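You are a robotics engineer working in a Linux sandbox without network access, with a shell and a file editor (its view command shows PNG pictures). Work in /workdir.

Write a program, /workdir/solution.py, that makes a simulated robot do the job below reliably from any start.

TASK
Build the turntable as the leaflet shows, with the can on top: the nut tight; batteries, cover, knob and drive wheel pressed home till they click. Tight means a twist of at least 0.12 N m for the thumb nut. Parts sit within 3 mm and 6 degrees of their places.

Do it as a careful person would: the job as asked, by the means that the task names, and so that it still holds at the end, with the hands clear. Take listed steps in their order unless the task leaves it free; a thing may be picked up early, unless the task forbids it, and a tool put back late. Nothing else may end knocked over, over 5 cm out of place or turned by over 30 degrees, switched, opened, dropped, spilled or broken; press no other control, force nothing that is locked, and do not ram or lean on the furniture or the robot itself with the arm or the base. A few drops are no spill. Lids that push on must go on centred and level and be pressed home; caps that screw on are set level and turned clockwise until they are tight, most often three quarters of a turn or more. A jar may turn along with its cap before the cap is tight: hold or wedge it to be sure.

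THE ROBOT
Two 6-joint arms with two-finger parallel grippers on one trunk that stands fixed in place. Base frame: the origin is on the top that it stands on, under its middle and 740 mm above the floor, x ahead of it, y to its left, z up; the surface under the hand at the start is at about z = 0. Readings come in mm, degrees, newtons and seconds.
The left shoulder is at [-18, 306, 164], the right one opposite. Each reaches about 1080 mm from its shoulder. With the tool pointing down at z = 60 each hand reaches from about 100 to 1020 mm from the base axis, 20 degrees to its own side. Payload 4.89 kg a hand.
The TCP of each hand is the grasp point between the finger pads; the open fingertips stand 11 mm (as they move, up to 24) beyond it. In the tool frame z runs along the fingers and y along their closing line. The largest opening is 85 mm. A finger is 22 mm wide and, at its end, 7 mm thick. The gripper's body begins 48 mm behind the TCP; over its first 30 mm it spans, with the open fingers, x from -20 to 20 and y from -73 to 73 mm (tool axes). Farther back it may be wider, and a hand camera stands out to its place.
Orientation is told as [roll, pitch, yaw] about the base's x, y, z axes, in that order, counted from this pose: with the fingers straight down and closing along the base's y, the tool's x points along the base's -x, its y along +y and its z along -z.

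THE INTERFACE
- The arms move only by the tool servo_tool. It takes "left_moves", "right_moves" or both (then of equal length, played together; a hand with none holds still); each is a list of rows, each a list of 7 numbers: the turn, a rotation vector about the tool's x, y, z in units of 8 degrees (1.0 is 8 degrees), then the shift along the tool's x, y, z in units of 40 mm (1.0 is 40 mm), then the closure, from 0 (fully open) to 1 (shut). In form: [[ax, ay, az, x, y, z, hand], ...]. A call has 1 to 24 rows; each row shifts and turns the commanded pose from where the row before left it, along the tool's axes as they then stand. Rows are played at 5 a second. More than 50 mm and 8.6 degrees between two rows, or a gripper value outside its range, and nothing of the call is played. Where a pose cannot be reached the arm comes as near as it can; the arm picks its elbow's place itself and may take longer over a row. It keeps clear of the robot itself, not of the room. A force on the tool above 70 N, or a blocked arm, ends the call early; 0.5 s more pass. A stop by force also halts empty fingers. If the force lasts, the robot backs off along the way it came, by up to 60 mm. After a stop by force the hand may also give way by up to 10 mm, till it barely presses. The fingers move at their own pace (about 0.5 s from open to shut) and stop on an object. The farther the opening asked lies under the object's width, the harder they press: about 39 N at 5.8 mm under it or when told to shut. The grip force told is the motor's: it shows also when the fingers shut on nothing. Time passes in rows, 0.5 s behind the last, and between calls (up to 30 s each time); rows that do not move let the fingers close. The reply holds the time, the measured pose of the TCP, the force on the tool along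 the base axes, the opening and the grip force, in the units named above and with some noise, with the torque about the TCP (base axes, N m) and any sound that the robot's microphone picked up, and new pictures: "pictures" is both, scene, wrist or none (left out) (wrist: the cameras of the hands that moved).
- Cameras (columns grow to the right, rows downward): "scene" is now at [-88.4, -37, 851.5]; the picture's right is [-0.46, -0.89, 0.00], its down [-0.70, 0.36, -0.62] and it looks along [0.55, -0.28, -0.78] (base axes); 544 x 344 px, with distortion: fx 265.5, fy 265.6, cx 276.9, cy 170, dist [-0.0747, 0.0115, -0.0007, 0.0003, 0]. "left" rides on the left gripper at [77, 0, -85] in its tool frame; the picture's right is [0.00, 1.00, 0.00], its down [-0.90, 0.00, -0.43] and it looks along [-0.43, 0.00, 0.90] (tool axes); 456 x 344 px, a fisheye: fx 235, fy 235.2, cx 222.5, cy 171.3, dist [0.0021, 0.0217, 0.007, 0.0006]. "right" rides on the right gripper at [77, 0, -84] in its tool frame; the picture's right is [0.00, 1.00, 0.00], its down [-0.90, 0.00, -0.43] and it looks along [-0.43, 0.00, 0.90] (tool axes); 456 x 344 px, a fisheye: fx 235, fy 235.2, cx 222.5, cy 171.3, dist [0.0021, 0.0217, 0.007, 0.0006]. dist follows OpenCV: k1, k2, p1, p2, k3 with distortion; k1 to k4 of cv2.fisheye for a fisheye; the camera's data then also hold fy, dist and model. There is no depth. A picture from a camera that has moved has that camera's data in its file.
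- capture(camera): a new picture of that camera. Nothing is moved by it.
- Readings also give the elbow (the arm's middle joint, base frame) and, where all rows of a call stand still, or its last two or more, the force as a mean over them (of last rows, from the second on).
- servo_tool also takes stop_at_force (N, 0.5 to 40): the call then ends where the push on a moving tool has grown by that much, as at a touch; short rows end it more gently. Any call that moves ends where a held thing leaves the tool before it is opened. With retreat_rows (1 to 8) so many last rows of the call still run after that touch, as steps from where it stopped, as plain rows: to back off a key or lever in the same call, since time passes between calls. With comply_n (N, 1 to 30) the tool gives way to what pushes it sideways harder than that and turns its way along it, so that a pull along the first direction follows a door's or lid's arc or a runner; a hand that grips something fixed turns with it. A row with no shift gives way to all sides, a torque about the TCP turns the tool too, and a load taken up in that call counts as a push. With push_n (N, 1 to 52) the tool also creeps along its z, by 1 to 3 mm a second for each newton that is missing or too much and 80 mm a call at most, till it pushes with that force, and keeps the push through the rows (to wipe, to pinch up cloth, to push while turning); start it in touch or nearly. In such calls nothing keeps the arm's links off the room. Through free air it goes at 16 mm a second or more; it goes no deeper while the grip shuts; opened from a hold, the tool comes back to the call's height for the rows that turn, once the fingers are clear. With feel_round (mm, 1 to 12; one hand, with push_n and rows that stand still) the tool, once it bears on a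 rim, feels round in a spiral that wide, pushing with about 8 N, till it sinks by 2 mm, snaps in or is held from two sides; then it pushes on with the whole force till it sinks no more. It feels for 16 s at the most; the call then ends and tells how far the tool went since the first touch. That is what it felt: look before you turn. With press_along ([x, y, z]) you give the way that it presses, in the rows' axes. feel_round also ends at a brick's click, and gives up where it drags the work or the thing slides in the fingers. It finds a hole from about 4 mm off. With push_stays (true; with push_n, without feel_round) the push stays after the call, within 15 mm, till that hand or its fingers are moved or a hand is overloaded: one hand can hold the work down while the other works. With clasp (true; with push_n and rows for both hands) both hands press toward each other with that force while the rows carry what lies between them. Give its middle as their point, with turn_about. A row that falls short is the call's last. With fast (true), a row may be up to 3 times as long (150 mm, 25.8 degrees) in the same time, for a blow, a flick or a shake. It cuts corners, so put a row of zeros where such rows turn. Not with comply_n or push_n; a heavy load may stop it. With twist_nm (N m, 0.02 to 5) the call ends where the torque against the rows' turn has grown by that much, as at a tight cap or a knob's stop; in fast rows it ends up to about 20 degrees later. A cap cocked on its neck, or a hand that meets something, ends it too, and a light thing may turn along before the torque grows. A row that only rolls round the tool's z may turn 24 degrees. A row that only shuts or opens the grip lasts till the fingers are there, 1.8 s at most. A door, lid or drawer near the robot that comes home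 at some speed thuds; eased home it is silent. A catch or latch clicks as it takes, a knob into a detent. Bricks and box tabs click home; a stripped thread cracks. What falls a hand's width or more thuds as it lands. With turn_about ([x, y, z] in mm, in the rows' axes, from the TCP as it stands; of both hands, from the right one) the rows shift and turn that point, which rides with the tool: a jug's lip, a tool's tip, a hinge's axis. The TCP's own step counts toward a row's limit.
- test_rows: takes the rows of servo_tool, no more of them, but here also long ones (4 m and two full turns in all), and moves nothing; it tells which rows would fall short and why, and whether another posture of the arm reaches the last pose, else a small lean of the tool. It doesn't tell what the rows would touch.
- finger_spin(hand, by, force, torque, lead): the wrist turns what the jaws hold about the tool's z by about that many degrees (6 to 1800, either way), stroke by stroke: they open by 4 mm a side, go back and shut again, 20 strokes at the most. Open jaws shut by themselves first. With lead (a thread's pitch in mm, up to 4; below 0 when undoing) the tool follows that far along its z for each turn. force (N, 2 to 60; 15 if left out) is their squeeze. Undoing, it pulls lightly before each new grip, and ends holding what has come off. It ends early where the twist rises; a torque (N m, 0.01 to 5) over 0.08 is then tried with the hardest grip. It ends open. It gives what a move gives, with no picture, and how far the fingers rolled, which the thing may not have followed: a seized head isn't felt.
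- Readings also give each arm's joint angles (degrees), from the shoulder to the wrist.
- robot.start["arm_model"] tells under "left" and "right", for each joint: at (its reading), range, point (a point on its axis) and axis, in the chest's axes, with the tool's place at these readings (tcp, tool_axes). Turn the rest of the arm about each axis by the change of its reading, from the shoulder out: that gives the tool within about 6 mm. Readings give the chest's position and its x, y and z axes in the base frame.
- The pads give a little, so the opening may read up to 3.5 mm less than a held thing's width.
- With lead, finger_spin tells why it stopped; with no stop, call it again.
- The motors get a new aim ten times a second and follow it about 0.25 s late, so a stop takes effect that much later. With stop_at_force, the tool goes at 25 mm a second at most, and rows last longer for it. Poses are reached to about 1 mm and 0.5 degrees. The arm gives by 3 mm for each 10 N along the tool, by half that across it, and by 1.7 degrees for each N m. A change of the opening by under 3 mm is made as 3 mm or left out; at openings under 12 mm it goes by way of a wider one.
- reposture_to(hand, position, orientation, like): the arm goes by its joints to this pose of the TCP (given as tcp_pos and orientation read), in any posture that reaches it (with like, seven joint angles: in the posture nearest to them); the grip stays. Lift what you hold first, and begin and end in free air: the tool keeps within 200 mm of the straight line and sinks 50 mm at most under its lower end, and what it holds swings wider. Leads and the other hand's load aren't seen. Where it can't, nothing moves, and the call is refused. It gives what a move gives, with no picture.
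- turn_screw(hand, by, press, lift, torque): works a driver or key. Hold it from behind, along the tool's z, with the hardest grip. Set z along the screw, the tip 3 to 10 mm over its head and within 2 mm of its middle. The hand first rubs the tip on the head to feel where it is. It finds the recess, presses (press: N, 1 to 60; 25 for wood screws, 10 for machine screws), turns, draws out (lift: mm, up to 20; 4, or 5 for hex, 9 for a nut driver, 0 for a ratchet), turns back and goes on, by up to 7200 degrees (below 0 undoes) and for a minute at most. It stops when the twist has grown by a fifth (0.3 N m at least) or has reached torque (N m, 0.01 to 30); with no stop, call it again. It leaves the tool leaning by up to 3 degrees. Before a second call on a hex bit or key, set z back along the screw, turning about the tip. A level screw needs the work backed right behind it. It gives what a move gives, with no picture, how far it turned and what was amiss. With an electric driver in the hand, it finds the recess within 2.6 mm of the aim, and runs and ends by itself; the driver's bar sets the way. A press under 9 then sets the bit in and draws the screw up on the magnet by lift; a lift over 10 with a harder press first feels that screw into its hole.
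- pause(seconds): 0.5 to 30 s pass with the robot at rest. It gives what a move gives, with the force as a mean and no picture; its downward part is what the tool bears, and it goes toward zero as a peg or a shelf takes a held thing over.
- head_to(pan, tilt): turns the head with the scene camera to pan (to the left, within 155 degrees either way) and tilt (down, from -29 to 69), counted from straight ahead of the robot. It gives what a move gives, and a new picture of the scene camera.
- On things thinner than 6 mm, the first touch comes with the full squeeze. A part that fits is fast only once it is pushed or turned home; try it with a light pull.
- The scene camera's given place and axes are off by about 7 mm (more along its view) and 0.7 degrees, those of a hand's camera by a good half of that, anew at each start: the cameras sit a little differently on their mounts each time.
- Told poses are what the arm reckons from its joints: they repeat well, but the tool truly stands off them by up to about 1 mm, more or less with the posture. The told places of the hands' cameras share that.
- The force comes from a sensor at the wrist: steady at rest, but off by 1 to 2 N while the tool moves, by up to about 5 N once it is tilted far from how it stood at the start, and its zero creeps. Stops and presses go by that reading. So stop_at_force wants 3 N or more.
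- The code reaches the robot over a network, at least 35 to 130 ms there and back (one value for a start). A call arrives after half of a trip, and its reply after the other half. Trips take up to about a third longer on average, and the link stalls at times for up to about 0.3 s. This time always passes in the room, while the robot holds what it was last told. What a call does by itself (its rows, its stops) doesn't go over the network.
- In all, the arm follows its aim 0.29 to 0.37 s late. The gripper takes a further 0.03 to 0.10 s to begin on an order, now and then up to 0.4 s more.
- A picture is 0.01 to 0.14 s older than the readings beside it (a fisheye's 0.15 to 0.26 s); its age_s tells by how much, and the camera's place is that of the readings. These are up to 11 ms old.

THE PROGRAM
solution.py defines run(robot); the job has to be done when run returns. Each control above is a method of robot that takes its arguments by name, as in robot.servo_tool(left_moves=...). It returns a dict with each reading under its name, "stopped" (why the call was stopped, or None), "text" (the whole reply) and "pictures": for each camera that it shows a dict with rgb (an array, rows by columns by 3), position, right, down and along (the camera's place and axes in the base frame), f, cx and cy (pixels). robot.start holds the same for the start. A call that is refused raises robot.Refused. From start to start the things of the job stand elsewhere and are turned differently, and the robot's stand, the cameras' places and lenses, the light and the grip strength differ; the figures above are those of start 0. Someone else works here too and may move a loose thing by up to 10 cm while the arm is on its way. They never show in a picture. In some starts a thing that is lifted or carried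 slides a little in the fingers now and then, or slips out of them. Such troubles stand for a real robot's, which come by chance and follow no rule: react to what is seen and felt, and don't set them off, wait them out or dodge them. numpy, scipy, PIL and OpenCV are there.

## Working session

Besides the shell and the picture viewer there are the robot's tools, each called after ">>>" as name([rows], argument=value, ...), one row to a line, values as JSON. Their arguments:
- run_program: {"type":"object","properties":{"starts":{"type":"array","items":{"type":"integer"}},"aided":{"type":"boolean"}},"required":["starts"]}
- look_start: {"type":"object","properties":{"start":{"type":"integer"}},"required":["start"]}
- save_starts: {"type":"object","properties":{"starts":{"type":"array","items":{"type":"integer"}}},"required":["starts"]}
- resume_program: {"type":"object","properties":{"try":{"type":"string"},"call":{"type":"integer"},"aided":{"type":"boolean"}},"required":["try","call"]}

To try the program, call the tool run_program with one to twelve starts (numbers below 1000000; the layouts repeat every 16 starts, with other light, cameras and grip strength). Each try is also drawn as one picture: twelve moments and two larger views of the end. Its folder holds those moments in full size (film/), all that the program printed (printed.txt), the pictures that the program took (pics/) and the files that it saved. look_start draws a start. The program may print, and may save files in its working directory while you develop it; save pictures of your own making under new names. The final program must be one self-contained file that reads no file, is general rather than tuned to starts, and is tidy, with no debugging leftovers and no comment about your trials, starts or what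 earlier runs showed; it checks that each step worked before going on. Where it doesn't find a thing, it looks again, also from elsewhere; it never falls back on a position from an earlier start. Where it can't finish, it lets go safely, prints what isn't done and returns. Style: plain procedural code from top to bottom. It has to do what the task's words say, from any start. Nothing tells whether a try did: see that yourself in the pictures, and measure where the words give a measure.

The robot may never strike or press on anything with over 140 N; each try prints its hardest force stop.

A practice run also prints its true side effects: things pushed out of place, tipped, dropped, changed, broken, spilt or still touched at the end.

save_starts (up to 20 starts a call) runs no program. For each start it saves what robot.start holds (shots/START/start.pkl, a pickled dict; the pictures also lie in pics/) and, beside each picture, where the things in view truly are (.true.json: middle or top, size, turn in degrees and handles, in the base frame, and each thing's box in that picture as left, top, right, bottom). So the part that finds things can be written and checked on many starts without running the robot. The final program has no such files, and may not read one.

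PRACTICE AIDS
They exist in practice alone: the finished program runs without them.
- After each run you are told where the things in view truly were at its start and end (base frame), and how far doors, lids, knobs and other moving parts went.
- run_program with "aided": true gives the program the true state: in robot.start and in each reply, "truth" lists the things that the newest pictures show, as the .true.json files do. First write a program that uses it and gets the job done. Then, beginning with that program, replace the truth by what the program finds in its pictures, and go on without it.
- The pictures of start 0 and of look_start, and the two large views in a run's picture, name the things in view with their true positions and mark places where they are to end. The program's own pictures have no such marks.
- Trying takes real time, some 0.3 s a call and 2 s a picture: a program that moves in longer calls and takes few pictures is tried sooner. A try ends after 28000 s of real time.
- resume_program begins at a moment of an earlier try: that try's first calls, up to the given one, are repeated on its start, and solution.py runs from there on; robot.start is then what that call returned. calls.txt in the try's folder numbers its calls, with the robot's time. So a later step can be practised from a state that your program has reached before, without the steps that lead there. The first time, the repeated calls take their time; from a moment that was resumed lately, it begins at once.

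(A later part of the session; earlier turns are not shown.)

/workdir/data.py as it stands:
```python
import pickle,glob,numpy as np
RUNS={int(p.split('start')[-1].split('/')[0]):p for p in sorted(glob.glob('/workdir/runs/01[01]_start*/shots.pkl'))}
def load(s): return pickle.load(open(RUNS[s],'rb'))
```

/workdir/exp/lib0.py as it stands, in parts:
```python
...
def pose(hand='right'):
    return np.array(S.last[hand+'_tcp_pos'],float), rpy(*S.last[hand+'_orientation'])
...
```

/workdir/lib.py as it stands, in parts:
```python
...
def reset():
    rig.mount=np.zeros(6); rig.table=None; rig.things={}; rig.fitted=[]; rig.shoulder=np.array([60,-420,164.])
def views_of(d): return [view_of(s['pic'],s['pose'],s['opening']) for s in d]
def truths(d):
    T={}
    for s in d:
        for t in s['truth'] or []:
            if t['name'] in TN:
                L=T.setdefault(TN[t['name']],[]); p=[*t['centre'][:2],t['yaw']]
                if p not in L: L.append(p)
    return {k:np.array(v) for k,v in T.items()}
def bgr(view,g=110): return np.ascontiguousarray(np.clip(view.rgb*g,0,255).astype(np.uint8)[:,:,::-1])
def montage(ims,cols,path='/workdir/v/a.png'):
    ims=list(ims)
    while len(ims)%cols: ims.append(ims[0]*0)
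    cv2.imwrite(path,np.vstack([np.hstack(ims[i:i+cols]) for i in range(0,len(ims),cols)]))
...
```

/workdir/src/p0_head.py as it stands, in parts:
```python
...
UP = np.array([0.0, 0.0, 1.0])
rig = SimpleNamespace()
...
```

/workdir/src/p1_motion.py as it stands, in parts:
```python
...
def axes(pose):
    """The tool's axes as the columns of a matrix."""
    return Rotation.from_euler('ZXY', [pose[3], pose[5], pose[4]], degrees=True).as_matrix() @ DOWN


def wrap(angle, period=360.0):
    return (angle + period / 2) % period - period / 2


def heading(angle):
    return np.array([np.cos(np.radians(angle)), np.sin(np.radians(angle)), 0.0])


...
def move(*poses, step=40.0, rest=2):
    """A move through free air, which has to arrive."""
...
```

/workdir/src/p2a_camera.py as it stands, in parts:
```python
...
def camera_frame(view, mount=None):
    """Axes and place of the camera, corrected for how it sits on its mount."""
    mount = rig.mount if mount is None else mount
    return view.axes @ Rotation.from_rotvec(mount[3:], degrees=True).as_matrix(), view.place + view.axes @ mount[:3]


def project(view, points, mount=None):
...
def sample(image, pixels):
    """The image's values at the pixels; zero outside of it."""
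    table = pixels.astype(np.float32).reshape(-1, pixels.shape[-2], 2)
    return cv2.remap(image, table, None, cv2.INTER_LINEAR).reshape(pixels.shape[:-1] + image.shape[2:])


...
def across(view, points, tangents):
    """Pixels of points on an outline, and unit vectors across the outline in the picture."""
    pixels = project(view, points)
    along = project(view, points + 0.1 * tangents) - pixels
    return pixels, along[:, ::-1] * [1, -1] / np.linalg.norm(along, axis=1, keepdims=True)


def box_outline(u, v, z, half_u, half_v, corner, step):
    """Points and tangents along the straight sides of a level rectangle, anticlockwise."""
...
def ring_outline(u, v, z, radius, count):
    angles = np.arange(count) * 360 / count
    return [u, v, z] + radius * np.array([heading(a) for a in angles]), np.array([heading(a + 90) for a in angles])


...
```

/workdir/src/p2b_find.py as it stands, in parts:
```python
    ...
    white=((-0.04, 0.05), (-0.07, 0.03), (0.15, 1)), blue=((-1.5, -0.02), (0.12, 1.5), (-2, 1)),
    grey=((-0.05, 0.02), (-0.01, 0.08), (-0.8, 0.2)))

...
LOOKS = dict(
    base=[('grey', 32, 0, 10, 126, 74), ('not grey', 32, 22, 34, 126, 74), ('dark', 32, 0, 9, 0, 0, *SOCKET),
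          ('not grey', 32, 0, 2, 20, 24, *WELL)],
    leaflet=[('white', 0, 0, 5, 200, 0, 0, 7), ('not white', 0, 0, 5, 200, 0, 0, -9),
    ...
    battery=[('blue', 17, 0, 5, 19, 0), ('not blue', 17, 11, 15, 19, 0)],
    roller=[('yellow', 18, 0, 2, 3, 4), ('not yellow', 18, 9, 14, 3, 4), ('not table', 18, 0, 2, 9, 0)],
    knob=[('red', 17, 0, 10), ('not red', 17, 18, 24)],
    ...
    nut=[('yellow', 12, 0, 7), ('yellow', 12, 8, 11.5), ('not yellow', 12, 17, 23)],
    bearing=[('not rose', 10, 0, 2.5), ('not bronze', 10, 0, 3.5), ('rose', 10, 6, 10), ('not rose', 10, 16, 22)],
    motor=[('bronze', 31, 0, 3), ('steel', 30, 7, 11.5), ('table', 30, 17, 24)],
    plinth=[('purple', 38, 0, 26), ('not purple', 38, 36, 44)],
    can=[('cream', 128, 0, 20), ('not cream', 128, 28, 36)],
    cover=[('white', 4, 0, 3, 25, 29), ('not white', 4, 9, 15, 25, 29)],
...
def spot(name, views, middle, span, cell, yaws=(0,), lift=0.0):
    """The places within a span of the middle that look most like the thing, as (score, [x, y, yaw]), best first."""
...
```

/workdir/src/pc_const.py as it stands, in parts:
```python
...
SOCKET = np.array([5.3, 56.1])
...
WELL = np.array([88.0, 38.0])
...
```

View /workdir/v/a.png

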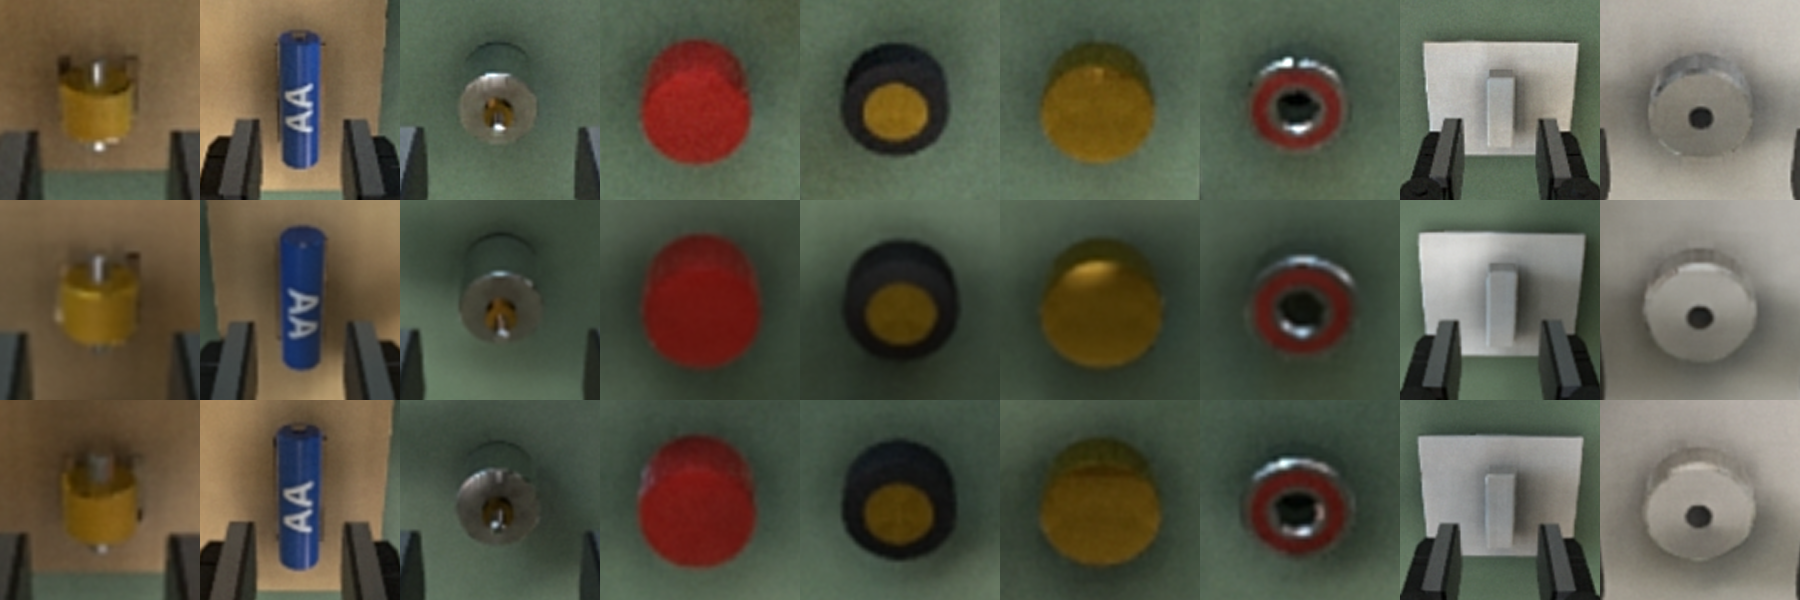

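```bash
cd /workdir && python - <<'E'
s=open('src/p2b_find.py').read()
s=s.replace("""    base=[('grey', 32, 0, 10, 126, 74), ('not grey', 32, 22, 34, 126, 74), ('dark', 32, 0, 9, 0, 0, *SOCKET),
          ('not grey', 32, 0, 2, 20, 24, *WELL)],""","""    base=[('grey', 32, 0, 10, 126, 74), ('grey', 32, 1, 10, 126, 74), ('not grey', 32, 22, 34, 126, 74)],""")
s=s.replace("""('not yellow', 18, 9, 14, 3, 4), ('not table', 18, 0, 2, 9, 0)],""","""('not yellow', 18, 7, 12, 3, 4), ('not black', 18, 4, 8, 3, 4)],""")
s=s.replace("""('not bronze', 10, 0, 3.5), ('rose', 10, 6, 10), ('not rose', 10, 16, 22)],""","""('not bronze', 10, 0, 3.5), ('rose', 10, 6, 10), ('not rose', 10, 16, 22),
             ('not red', 10, 0, 4)],""")
s=s.replace("""can=[('cream', 128, 0, 20), ('not cream', 128, 28, 36)],""","""can=[('cream', 128, 0, 20), ('not cream', 128, 28, 36), ('brown', 50, 0, 15)],""")
s=s.replace("""    grey=((-0.05""","""    brown=((0.04, 0.5), (-0.5, -0.09), (-2, 1)), grey=((-0.05""")
s+='''

# The parts as stacks of cylinders (from, to, radius) along their own z, or their x for those that lie.
SHAPES = dict(
    battery=[(-24, 24, 7)], roller=[(-5.5, 5.5, 8)], knob=[(0, 17, 12)], wheel=[(0, 11, 12), (11, 11, 7)],
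    nut=[(0, 12.5, 12.5)], bearing=[(0, 10, 12), (10, 10, 9.5), (10, 10, 6)], motor=[(0, 30, 12.5)],
    plinth=[(0, 40, 28), (40, 40, 23)], can=[(0, 128, 22.5)], platter=[(0, 8, 70), (8, 22, 18), (22, 22, 4.2)])
PLATES = [(0, 0, 4, 30.5, 34.5), (0, 0, 16, 16, 6)]


def outline(name, eye):
    """Points and tangents of the edges that a part shows to an eye, all in the part's own frame."""
    if name == 'cover':
        return map(np.vstack, zip(*(box_outline(*plate, 2, 2) for plate in PLATES)))
    order = [2, 0, 1] if name in ('battery', 'roller') else [0, 1, 2]
    eye = eye[np.argsort(order)]
    pieces = []
    for low, high, radius in SHAPES[name]:
        for end, faces_eye in {low: eye[2] < low, high: eye[2] > high}.items():
            points, tangents = ring_outline(0, 0, end, radius, int(min(4 * radius, 90)))
            shown = faces_eye | (points[:, :2] @ eye[:2] > radius ** 2)
            pieces.append((points[shown], tangents[shown]))
        if np.hypot(*eye[:2]) > 1.5 * radius:
            turn = np.degrees(np.arccos(radius / np.hypot(*eye[:2])))
            heights = np.arange(low + 1, high, 1.5 if order[0] else 3)[:, None] * UP
            for side in (-turn, turn):
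                edge = radius * heading(np.degrees(np.arctan2(eye[1], eye[0])) + side)
                pieces.append((edge + heights, 0 * heights + UP))
    return (np.vstack(part)[:, order] for part in zip(*pieces))


def trace(name, view, origin, frame, shifts, turns=()):
    """Fit a part's outline to a view, within the given shifts and turns (vectors, as long as they may be).

    Returns how well its edges show, from 0 to 1, and the part's origin and axes.
    """
    moves = np.array([np.r_[shift, 0, 0, 0] for shift in shifts] + [np.r_[0, 0, 0, turn] for turn in turns], float)
    steps = np.arange(-24, 24.1, 0.25)
    for share in (1, 0.3, 0.1):
        points, tangents = outline(name, (camera_frame(view)[1] - origin) @ frame)
        points = points @ frame.T
        pixels, normals = across(view, origin + points, tangents @ frame.T)
        strips = pixels[:, None] + steps[:, None] * normals[:, None]
        slope = ndimage.gaussian_filter1d(sample(view.tones, strips), 2.0, 1, order=1) * [4, 4, 3]
        clear = ndimage.minimum_filter1d(sample(view.clear, strips), 9, 1) > 0.9
        strength = np.linalg.norm(slope, axis=2)
        strength = np.where(clear, strength / (strength + 0.1), 0.15)
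        rates = [np.sum((project(view, origin + points + 0.01 * (move[:3] + np.cross(np.radians(move[3:]), points)))
                         - pixels) * normals, axis=1) / 0.01 for move in moves]
        trials = share * (np.indices((21,) * len(moves)).reshape(len(moves), -1).T / 10 - 1)
        at = np.stack(np.broadcast_arrays((trials @ rates - steps[0]) / 0.25, np.arange(len(points))), -1)
        scores = sample(strength.astype(np.float32), at).mean(axis=1)
        best = trials[scores.argmax()] @ moves
        origin, frame = origin + best[:3], Rotation.from_rotvec(best[3:], degrees=True).as_matrix() @ frame
    return scores.max(), origin, frame


def level(yaw):
    return np.array([heading(yaw), heading(yaw + 90), UP]).T
'''
open('src/p2b_find.py','w').write(s)
E
cat > t6.py <<'E'
from lib import *
import sys
CAL=pickle.load(open('cal.pkl','rb'))
names=sys.argv[1:] or list(SHAPES)+['cover']
D={n:[] for n in names}; ims=[]
for s in sorted(RUNS):
    reset(); d=load(s); rig.mount=CAL[s][0]; V=views_of(d); T=truths(d)
    for n in names:
        for k in [i for i,sh in enumerate(d) if sh['tag']==n+'_low']:
            pl=min(T[n],key=lambda p:np.hypot(*(p[:2]-V[k].pose[:2]))); z=dict(battery=15.3,roller=16).get(n,0)
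            out=[]
            for v in V[k-1:k+1]:
                sc,o,f=trace(n,v,np.array([pl[0]+2,pl[1]-2,z]),level(pl[2]+5),[[5,0,0],[0,5,0]],[[0,0,12]] if n in('battery','roller','cover') else [])
                e=(o-[*pl[:2],z])@level(v.pose[3]); out.append([sc,e[0],e[1],wrap(np.degrees(np.arctan2(f[1,0],f[0,0]))-pl[2])])
            D[n].append(out)
        if s in(9,8,14):
            P,_=outline(n,(camera_frame(v)[1]-o)@f); px=project(v,o+P@f.T); c=px.mean(0); R=np.abs(px-c).max()+8
            M=np.array([[R/90,0,c[0]-R],[0,R/90,c[1]-R]]); im=cv2.warpAffine(bgr(v,120),M,(180,180),flags=cv2.INTER_CUBIC|cv2.WARP_INVERSE_MAP)
            for q in (px-c+R)*90/R: cv2.circle(im,tuple(int(round(x)) for x in q),0,(255,255,0),-1)
            ims.append(im)
for n in names:
    a=np.array(D[n]); print('%-8s'%n,'score',a[:,:,0].min(0),a[:,:,0].mean(0),'high',a[:,0,1:].mean(0),a[:,0,1:].std(0),'low',a[:,1,1:].mean(0),a[:,1,1:].std(0),'diff sd',(a[:,1,1:]-a[:,0,1:]).std(0))
montage(ims,len(names))
E
time python t6.py
```

```text
battery  score [0.62 0.6 ] [0.66 0.64] high [-0.36 -0.13 -0.01] [0.43 0.39 0.51] low [-0.24 -0.03 -0.03] [0.38 0.39 0.41] diff sd [0.26 0.25 0.43]
roller   score [0.56 0.54] [0.62 0.62] high [-0.28 -0.28  0.22] [0.76 0.49 3.06] low [-0.28 -0.18  0.17] [0.56 0.41 2.7 ] diff sd [0.35 0.3  4.07]
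knob     score [0.67 0.65] [0.7  0.67] high [-0.18 -0.36  5.  ] [0.48 0.47 0.  ] low [ 0.01 -0.2   5.  ] [0.35 0.49 0.  ] diff sd [0.46 0.17 0.  ]
wheel    score [0.6  0.59] [0.64 0.62] high [-0.31 -0.41  5.  ] [0.47 0.41 0.  ] low [ 0.07 -0.19  5.  ] [0.36 0.46 0.  ] diff sd [0.34 0.18 0.  ]
nut      score [0.64 0.62] [0.67 0.65] high [0.31 0.01 5.  ] [0.36 0.49 0.  ] low [ 0.44 -0.    5.  ] [0.24 0.5  0.  ] diff sd [0.29 0.24 0.  ]
bearing  score [0.55 0.52] [0.59 0.55] high [ 0.67 -0.37  5.  ] [0.65 0.5  0.  ] low [-0.17 -0.07  5.  ] [0.31 0.45 0.  ] diff sd [0.43 0.25 0.  ]
motor    score [0.31 0.3 ] [0.39 0.34] high [-0.4  -0.32  5.  ] [0.47 0.46 0.  ] low [-0.61 -0.17  5.  ] [0.74 0.57 0.  ] diff sd [0.55 0.26 0.  ]
plinth   score [0.55 0.56] [0.58 0.58] high [-0.22 -0.17  5.  ] [0.32 0.51 0.  ] low [-0.23  0.01  5.  ] [0.35 0.53 0.  ] diff sd [0.23 0.23 0.  ]
can      score [0.25 0.26] [0.28 0.28] high [1.68 0.38 5.  ] [2.55 0.97 0.  ] low [1.01 0.04 5.  ] [1.8  1.02 0.  ] diff sd [2.37 0.8  0.  ]
platter  score [0.43 0.39] [0.47 0.43] high [ 0.06 -0.11  5.  ] [0.67 0.39 0.  ] low [ 0.06 -0.12  5.  ] [0.5  0.31 0.  ] diff sd [0.3  0.25 0.  ]
cover    score [0.53 0.42] [0.57 0.44] high [ 0.62 -0.21 -0.05] [0.58 0.33 0.34] low [ 0.7   0.03 -0.1 ] [0.68 0.38 0.49] diff sd [0.29 0.26 0.38]
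real	0m14.950s
user	0m20.607s
sys	0m0.351s
```

View /workdir/v/a.png

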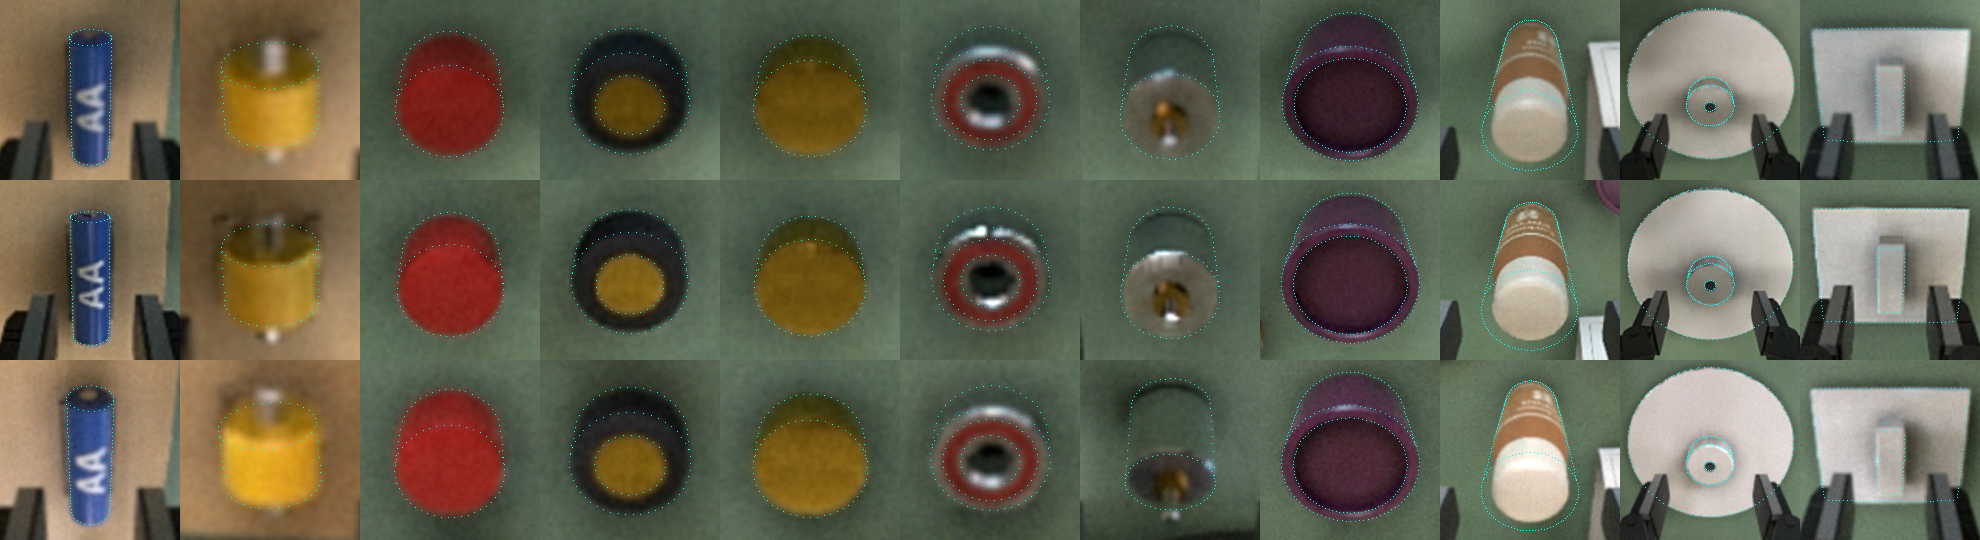

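```bash
cd /workdir && cat > t7.py <<'E'
from lib import *
import sys
CAL=pickle.load(open('cal.pkl','rb'))
S=[]
for s in sorted(RUNS):
    reset(); d=load(s); rig.mount=CAL[s][0]; S.append((s,d,views_of(d),truths(d)))
def ev(n):
    A=[]
    for s,d,V,T in S:
        rig.mount=CAL[s][0]
        for k in [i for i,sh in enumerate(d) if sh['tag']==n+'_low'][:1]:
            pl=min(T[n],key=lambda p:np.hypot(*(p[:2]-V[k].pose[:2]))); z=dict(battery=15.3,roller=16).get(n,0)
            out=[]
            for v in V[k-1:k+1]:
                sc,o,f=trace(n,v,np.array([pl[0],pl[1],z]),level(pl[2]),[[2.5,0,0],[0,2.5,0]],[[0,0,2]] if n in('cover',) else [])
                e=(o-[*pl[:2],z])@level(v.pose[3]); out.append([sc,e[0],e[1]])
            A.append(out)
    A=np.array(A); df=(A[:,0,1:]-A[:,1,1:])
    return A[:,:,0].mean()-0.02*np.mean(df**2)-0.02*np.sum(A[:,:,1:].mean((0,1))**2),A[:,:,0].mean(),df.mean(0),df.std(0),A[:,1,1:].mean(0)
M=dict(battery=(lambda p:[(-p[0],p[0],p[1])],[24,7]),roller=(lambda p:[(-p[0],p[0],p[1])],[5.5,8]),
 knob=(lambda p:[(0,p[0],p[1])],[17,12]),wheel=(lambda p:[(0,p[0],p[1]),(p[2],p[2],p[3])],[11,12,11,7]),nut=(lambda p:[(0,p[0],p[1])],[12.5,12.5]),
 bearing=(lambda p:[(0,p[0],p[1]),(p[0],p[0],p[2]),(p[0],p[0],p[3])],[10,12,9.5,6]),motor=(lambda p:[(0,p[0],p[1]),(p[0],p[2],p[3])],[30,12.5,33,4]),
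 plinth=(lambda p:[(0,p[0],p[1]),(p[0],p[0],p[2])],[40,28,23]),can=(lambda p:[(0,p[0],p[1]),(p[0],p[2],p[3])],[105,22.5,126,19]),
 platter=(lambda p:[(0,p[0],p[1]),(p[0],p[2],p[3]),(p[2],p[2],p[4])],[8,70,22,18,4.2]),
 cover=(lambda p:[(0,0,p[0],p[1],p[2]),(0,0,p[3],p[4],p[5])],[4,30.5,34.5,16,16,6]))
for n in sys.argv[1:]:
    f,p=M[n]; p=np.array(p,float)
    def E(p):
        if n=='cover': PLATES[:]=f(p)
        else: SHAPES[n]=f(p)
        return ev(n)
    best=E(p)
    for st in ([4,2,1,.5] if n=='can' else [1,.5,.25]):
        for i in range(len(p)):
            for sg in(1,-1):
                while True:
                    q=p.copy();q[i]+=sg*st;r=E(q)
                    if r[0]>best[0]+1e-4: p,best=q,r
                    else: break
    print(n,p,*[np.round(b,3) for b in best],flush=True)
E
(OMP_NUM_THREADS=1 python t7.py battery roller knob wheel nut bearing motor > o1.txt &  OMP_NUM_THREADS=1 python t7.py plinth can platter cover > o2.txt; wait); cat o1.txt o2.txt
```

```text
battery [24.25  6.5 ] 0.658 0.659 [ 0.05 -0.04] [0.24 0.26] [-0.05 -0.09]
roller [5.5  7.25] 0.622 0.626 [-0.06 -0.09] [0.44 0.27] [ 0.14 -0.07]
knob [15.25 11.75] 0.688 0.694 [-0.37 -0.15] [0.41 0.17] [ 0.39 -0.21]
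wheel [ 9.25 11.75 11.25  7.5 ] 0.643 0.649 [-0.38 -0.17] [0.26 0.2 ] [ 0.44 -0.21]
nut [11.25 12.  ] 0.677 0.681 [-0.15 -0.01] [0.29 0.22] [ 0.4  -0.04]
bearing [10.5  9.5  9.5  6.5] 0.679 0.683 [-0.31 -0.18] [0.29 0.17] [ 0.32 -0.07]
motor [27.75 12.25 32.    4.25] 0.443 0.449 [-0.31 -0.06] [0.62 0.22] [ 0.11 -0.16]
plinth [39.   27.75 23.25] 0.593 0.595 [-0.11 -0.21] [0.18 0.2 ] [0.15 0.03]
can [104.5  22.5 125.   18.5] 0.371 0.373 [0.1  0.04] [0.15 0.16] [ 0.17 -0.01]
platter [ 8.5  70.   21.5  17.75  3.95] 0.456 0.458 [-0.01  0.01] [0.31 0.29] [ 0.03 -0.09]
cover [ 6.   30.75 35.   12.5  15.75  6.25] 0.54 0.542 [-0.04 -0.18] [0.3  0.25] [-0.01  0.03]
```

```bash
cd /workdir && python - <<'E'
import re
s=open('src/p2b_find.py').read()
a=s.index('SHAPES = dict('); b=s.index('def outline')
s=s[:a]+'''SHAPES = dict(
    battery=[(-24.25, 24.25, 6.6)], roller=[(-5.5, 5.5, 7.4)], knob=[(0, 16, 11.75)], nut=[(0, 12, 12.1)],
    wheel=[(0, 10, 11.75), (11.25, 11.25, 7.4)], bearing=[(10.5, 10.5, 9.5), (10.5, 10.5, 6.5)],
    motor=[(0, 28, 12.25), (28, 32, 4.25)], plinth=[(0, 39.5, 27.75), (39.5, 39.5, 23.25)],
    can=[(0, 104.5, 22.5), (104.5, 125, 18.5)], platter=[(0, 8.5, 70), (8.5, 21.5, 17.75), (21.5, 21.5, 4)])
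PLATES = [(0, 0, 5.5, 30.75, 35), (0, 0, 15, 15.75, 6.25)]


'''+s[b:]
open('src/p2b_find.py','w').write(s)
E
cat > t8.py <<'E'
from lib import *
import sys
CAL=pickle.load(open('cal.pkl','rb'))
names=sys.argv[1:] or list(SHAPES)+['cover']
D={n:[] for n in names}
for s in sorted(RUNS):
    reset(); d=load(s); rig.mount=CAL[s][0]; V=views_of(d); T=truths(d)
    for n in names:
        for k in [i for i,sh in enumerate(d) if sh['tag']==n+'_low'][:1]:
            pl=min(T[n],key=lambda p:np.hypot(*(p[:2]-V[k].pose[:2]))); out=[]
            for v in V[k-1:k+1]:
                F=spot(n,[v],pl,60,1.5 if n!='platter' else 3,range(-180,0,15) if n in('battery','roller','cover') else (0,))
                e=[np.hypot(*(T[n][:,:2]-p[:2]).T).min() for sc,p in F]; i=[i for i,(sc,p) in enumerate(F) if np.hypot(*(p[:2]-pl[:2]))<10]
                bad=max([sc for (sc,p),ee in zip(F,e) if ee>15]+[0])
                out.append([F[i[0]][0],e[i[0]],abs(wrap(F[i[0]][1][2]-pl[2],180)),bad] if i else [0,0,0,bad])
            D[n].append(out)
for n in names:
    a=np.array(D[n]); print('%-8s'%n,'min score',a[:,:,0].min(0),'med',np.median(a[:,:,0],0),'max err',a[:,:,1].max(0),'yaw',a[:,:,2].max(0),'bad',a[:,:,3].max(0))
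E
(python t8.py > o1.txt & python t4.py base roller bearing can > o2.txt; wait); cat o1.txt; tail -32 o2.txt
```

```text
battery  min score [0.79 0.78] med [0.86 0.82] max err [3.35 3.35] yaw [7. 7.] bad [0.56 0.53]
roller   min score [0.8  0.76] med [0.91 0.85] max err [2.12 3.  ] yaw [14. 90.] bad [0.11 0.14]
knob     min score [0.94 0.93] med [0.95 0.93] max err [4.74 6.18] yaw [23. 23.] bad [0.16 0.33]
nut      min score [0.91 0.9 ] med [0.93 0.9 ] max err [2.12 3.  ] yaw [38. 38.] bad [0.17 0.14]
wheel    min score [0.67 0.62] med [0.78 0.79] max err [1.5 1.5] yaw [25. 25.] bad [0.21 0.07]
bearing  min score [0.78 0.49] med [0.85 0.56] max err [2.12 1.5 ] yaw [30. 30.] bad [0.16 0.13]
motor    min score [0.64 0.38] med [0.86 0.76] max err [1.5  2.12] yaw [31. 31.] bad [0.09 0.08]
plinth   min score [0.9  0.88] med [0.92 0.9 ] max err [6.18 7.5 ] yaw [43. 43.] bad [0.06 0.04]
can      min score [0.51 0.53] med [0.57 0.57] max err [4.24 4.5 ] yaw [88. 88.] bad [0.07 0.2 ]
platter  min score [0.88 0.84] med [0.93 0.89] max err [3. 3.] yaw [32. 32.] bad [0.   0.19]
cover    min score [0.84 0.71] med [0.88 0.81] max err [2.12 3.  ] yaw [7. 8.] bad [0. 0.]
1 roller rival [ 684. -488. -105.] 0.8182299
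1 bearing rival [ 690. -620.    0.] 0.3445778
2 roller rival [ 696. -372. -105.] 0.7718089
2 bearing rival [ 242. -198.    0.] 0.33324513
3 roller rival [ 406. -688.  -75.] 0.6287393
3 bearing rival [ 256. -128.    0.] 0.31460977
4 roller rival [ 698. -506. -105.] 0.7786545
4 bearing rival [ 710. -636.    0.] 0.3495902
5 roller rival [ 216. -692. -105.] 0.6268445
5 bearing rival [ 232. -174.    0.] 0.3343977
6 roller rival [ 620. -430. -105.] 0.81732947
7 roller rival [ 202. -686. -135.] 0.7221503
7 bearing rival [ 152. -150.    0.] 0.25322235
8 roller rival [ 300. -676. -105.] 0.7088464
8 bearing rival [ 208. -158.    0.] 0.3624938
9 roller rival [ 332. -788. -105.] 0.575696
9 bearing rival [ 192. -178.    0.] 0.35319075
14 roller rival [ 274. -614.  -75.] 0.60633844
14 bearing rival [ 212. -322.    0.] 0.3179046
base     0.93/0.39(6,0) 0.85/0.37(6,1) 0.95/0.37(4,0) 0.94/0.41(4,0) 0.95/0.36(2,1) 0.93/0.41(11,0) 0.94/0.36(4,0) 0.90/0.43(6,1) 0.79/0.30(2,1) 0.91/0.51(3,3)
roller   0.84/0.82(3,21) 0.89/0.77(1,8) 0.90/0.63(2,16) 0.90/0.78(2,14) 0.89/0.63(3,8) 0.88/0.82(2,17) 0.86/0.72(1,2) 0.87/0.71(3,15) 0.86/0.58(2,6) 0.86/0.61(4,51)
bearing  0.41/0.34(1) 0.52/0.33(0) 0.42/0.31(1) 0.40/0.35(1) 0.47/0.33(1) 0.55/0.33(1) 0.38/0.25(1) 0.33/0.36(1) 0.43/0.35(1) 0.51/0.32(2)
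can      0.72/0.20(5) 0.63/0.13(3) 0.63/0.19(3) 0.73/0.18(2) 0.64/0.18(4) 0.81/0.18(4) 0.60/0.17(4) 0.72/0.33(6) 0.68/0.25(3) 0.77/0.11(4)
```

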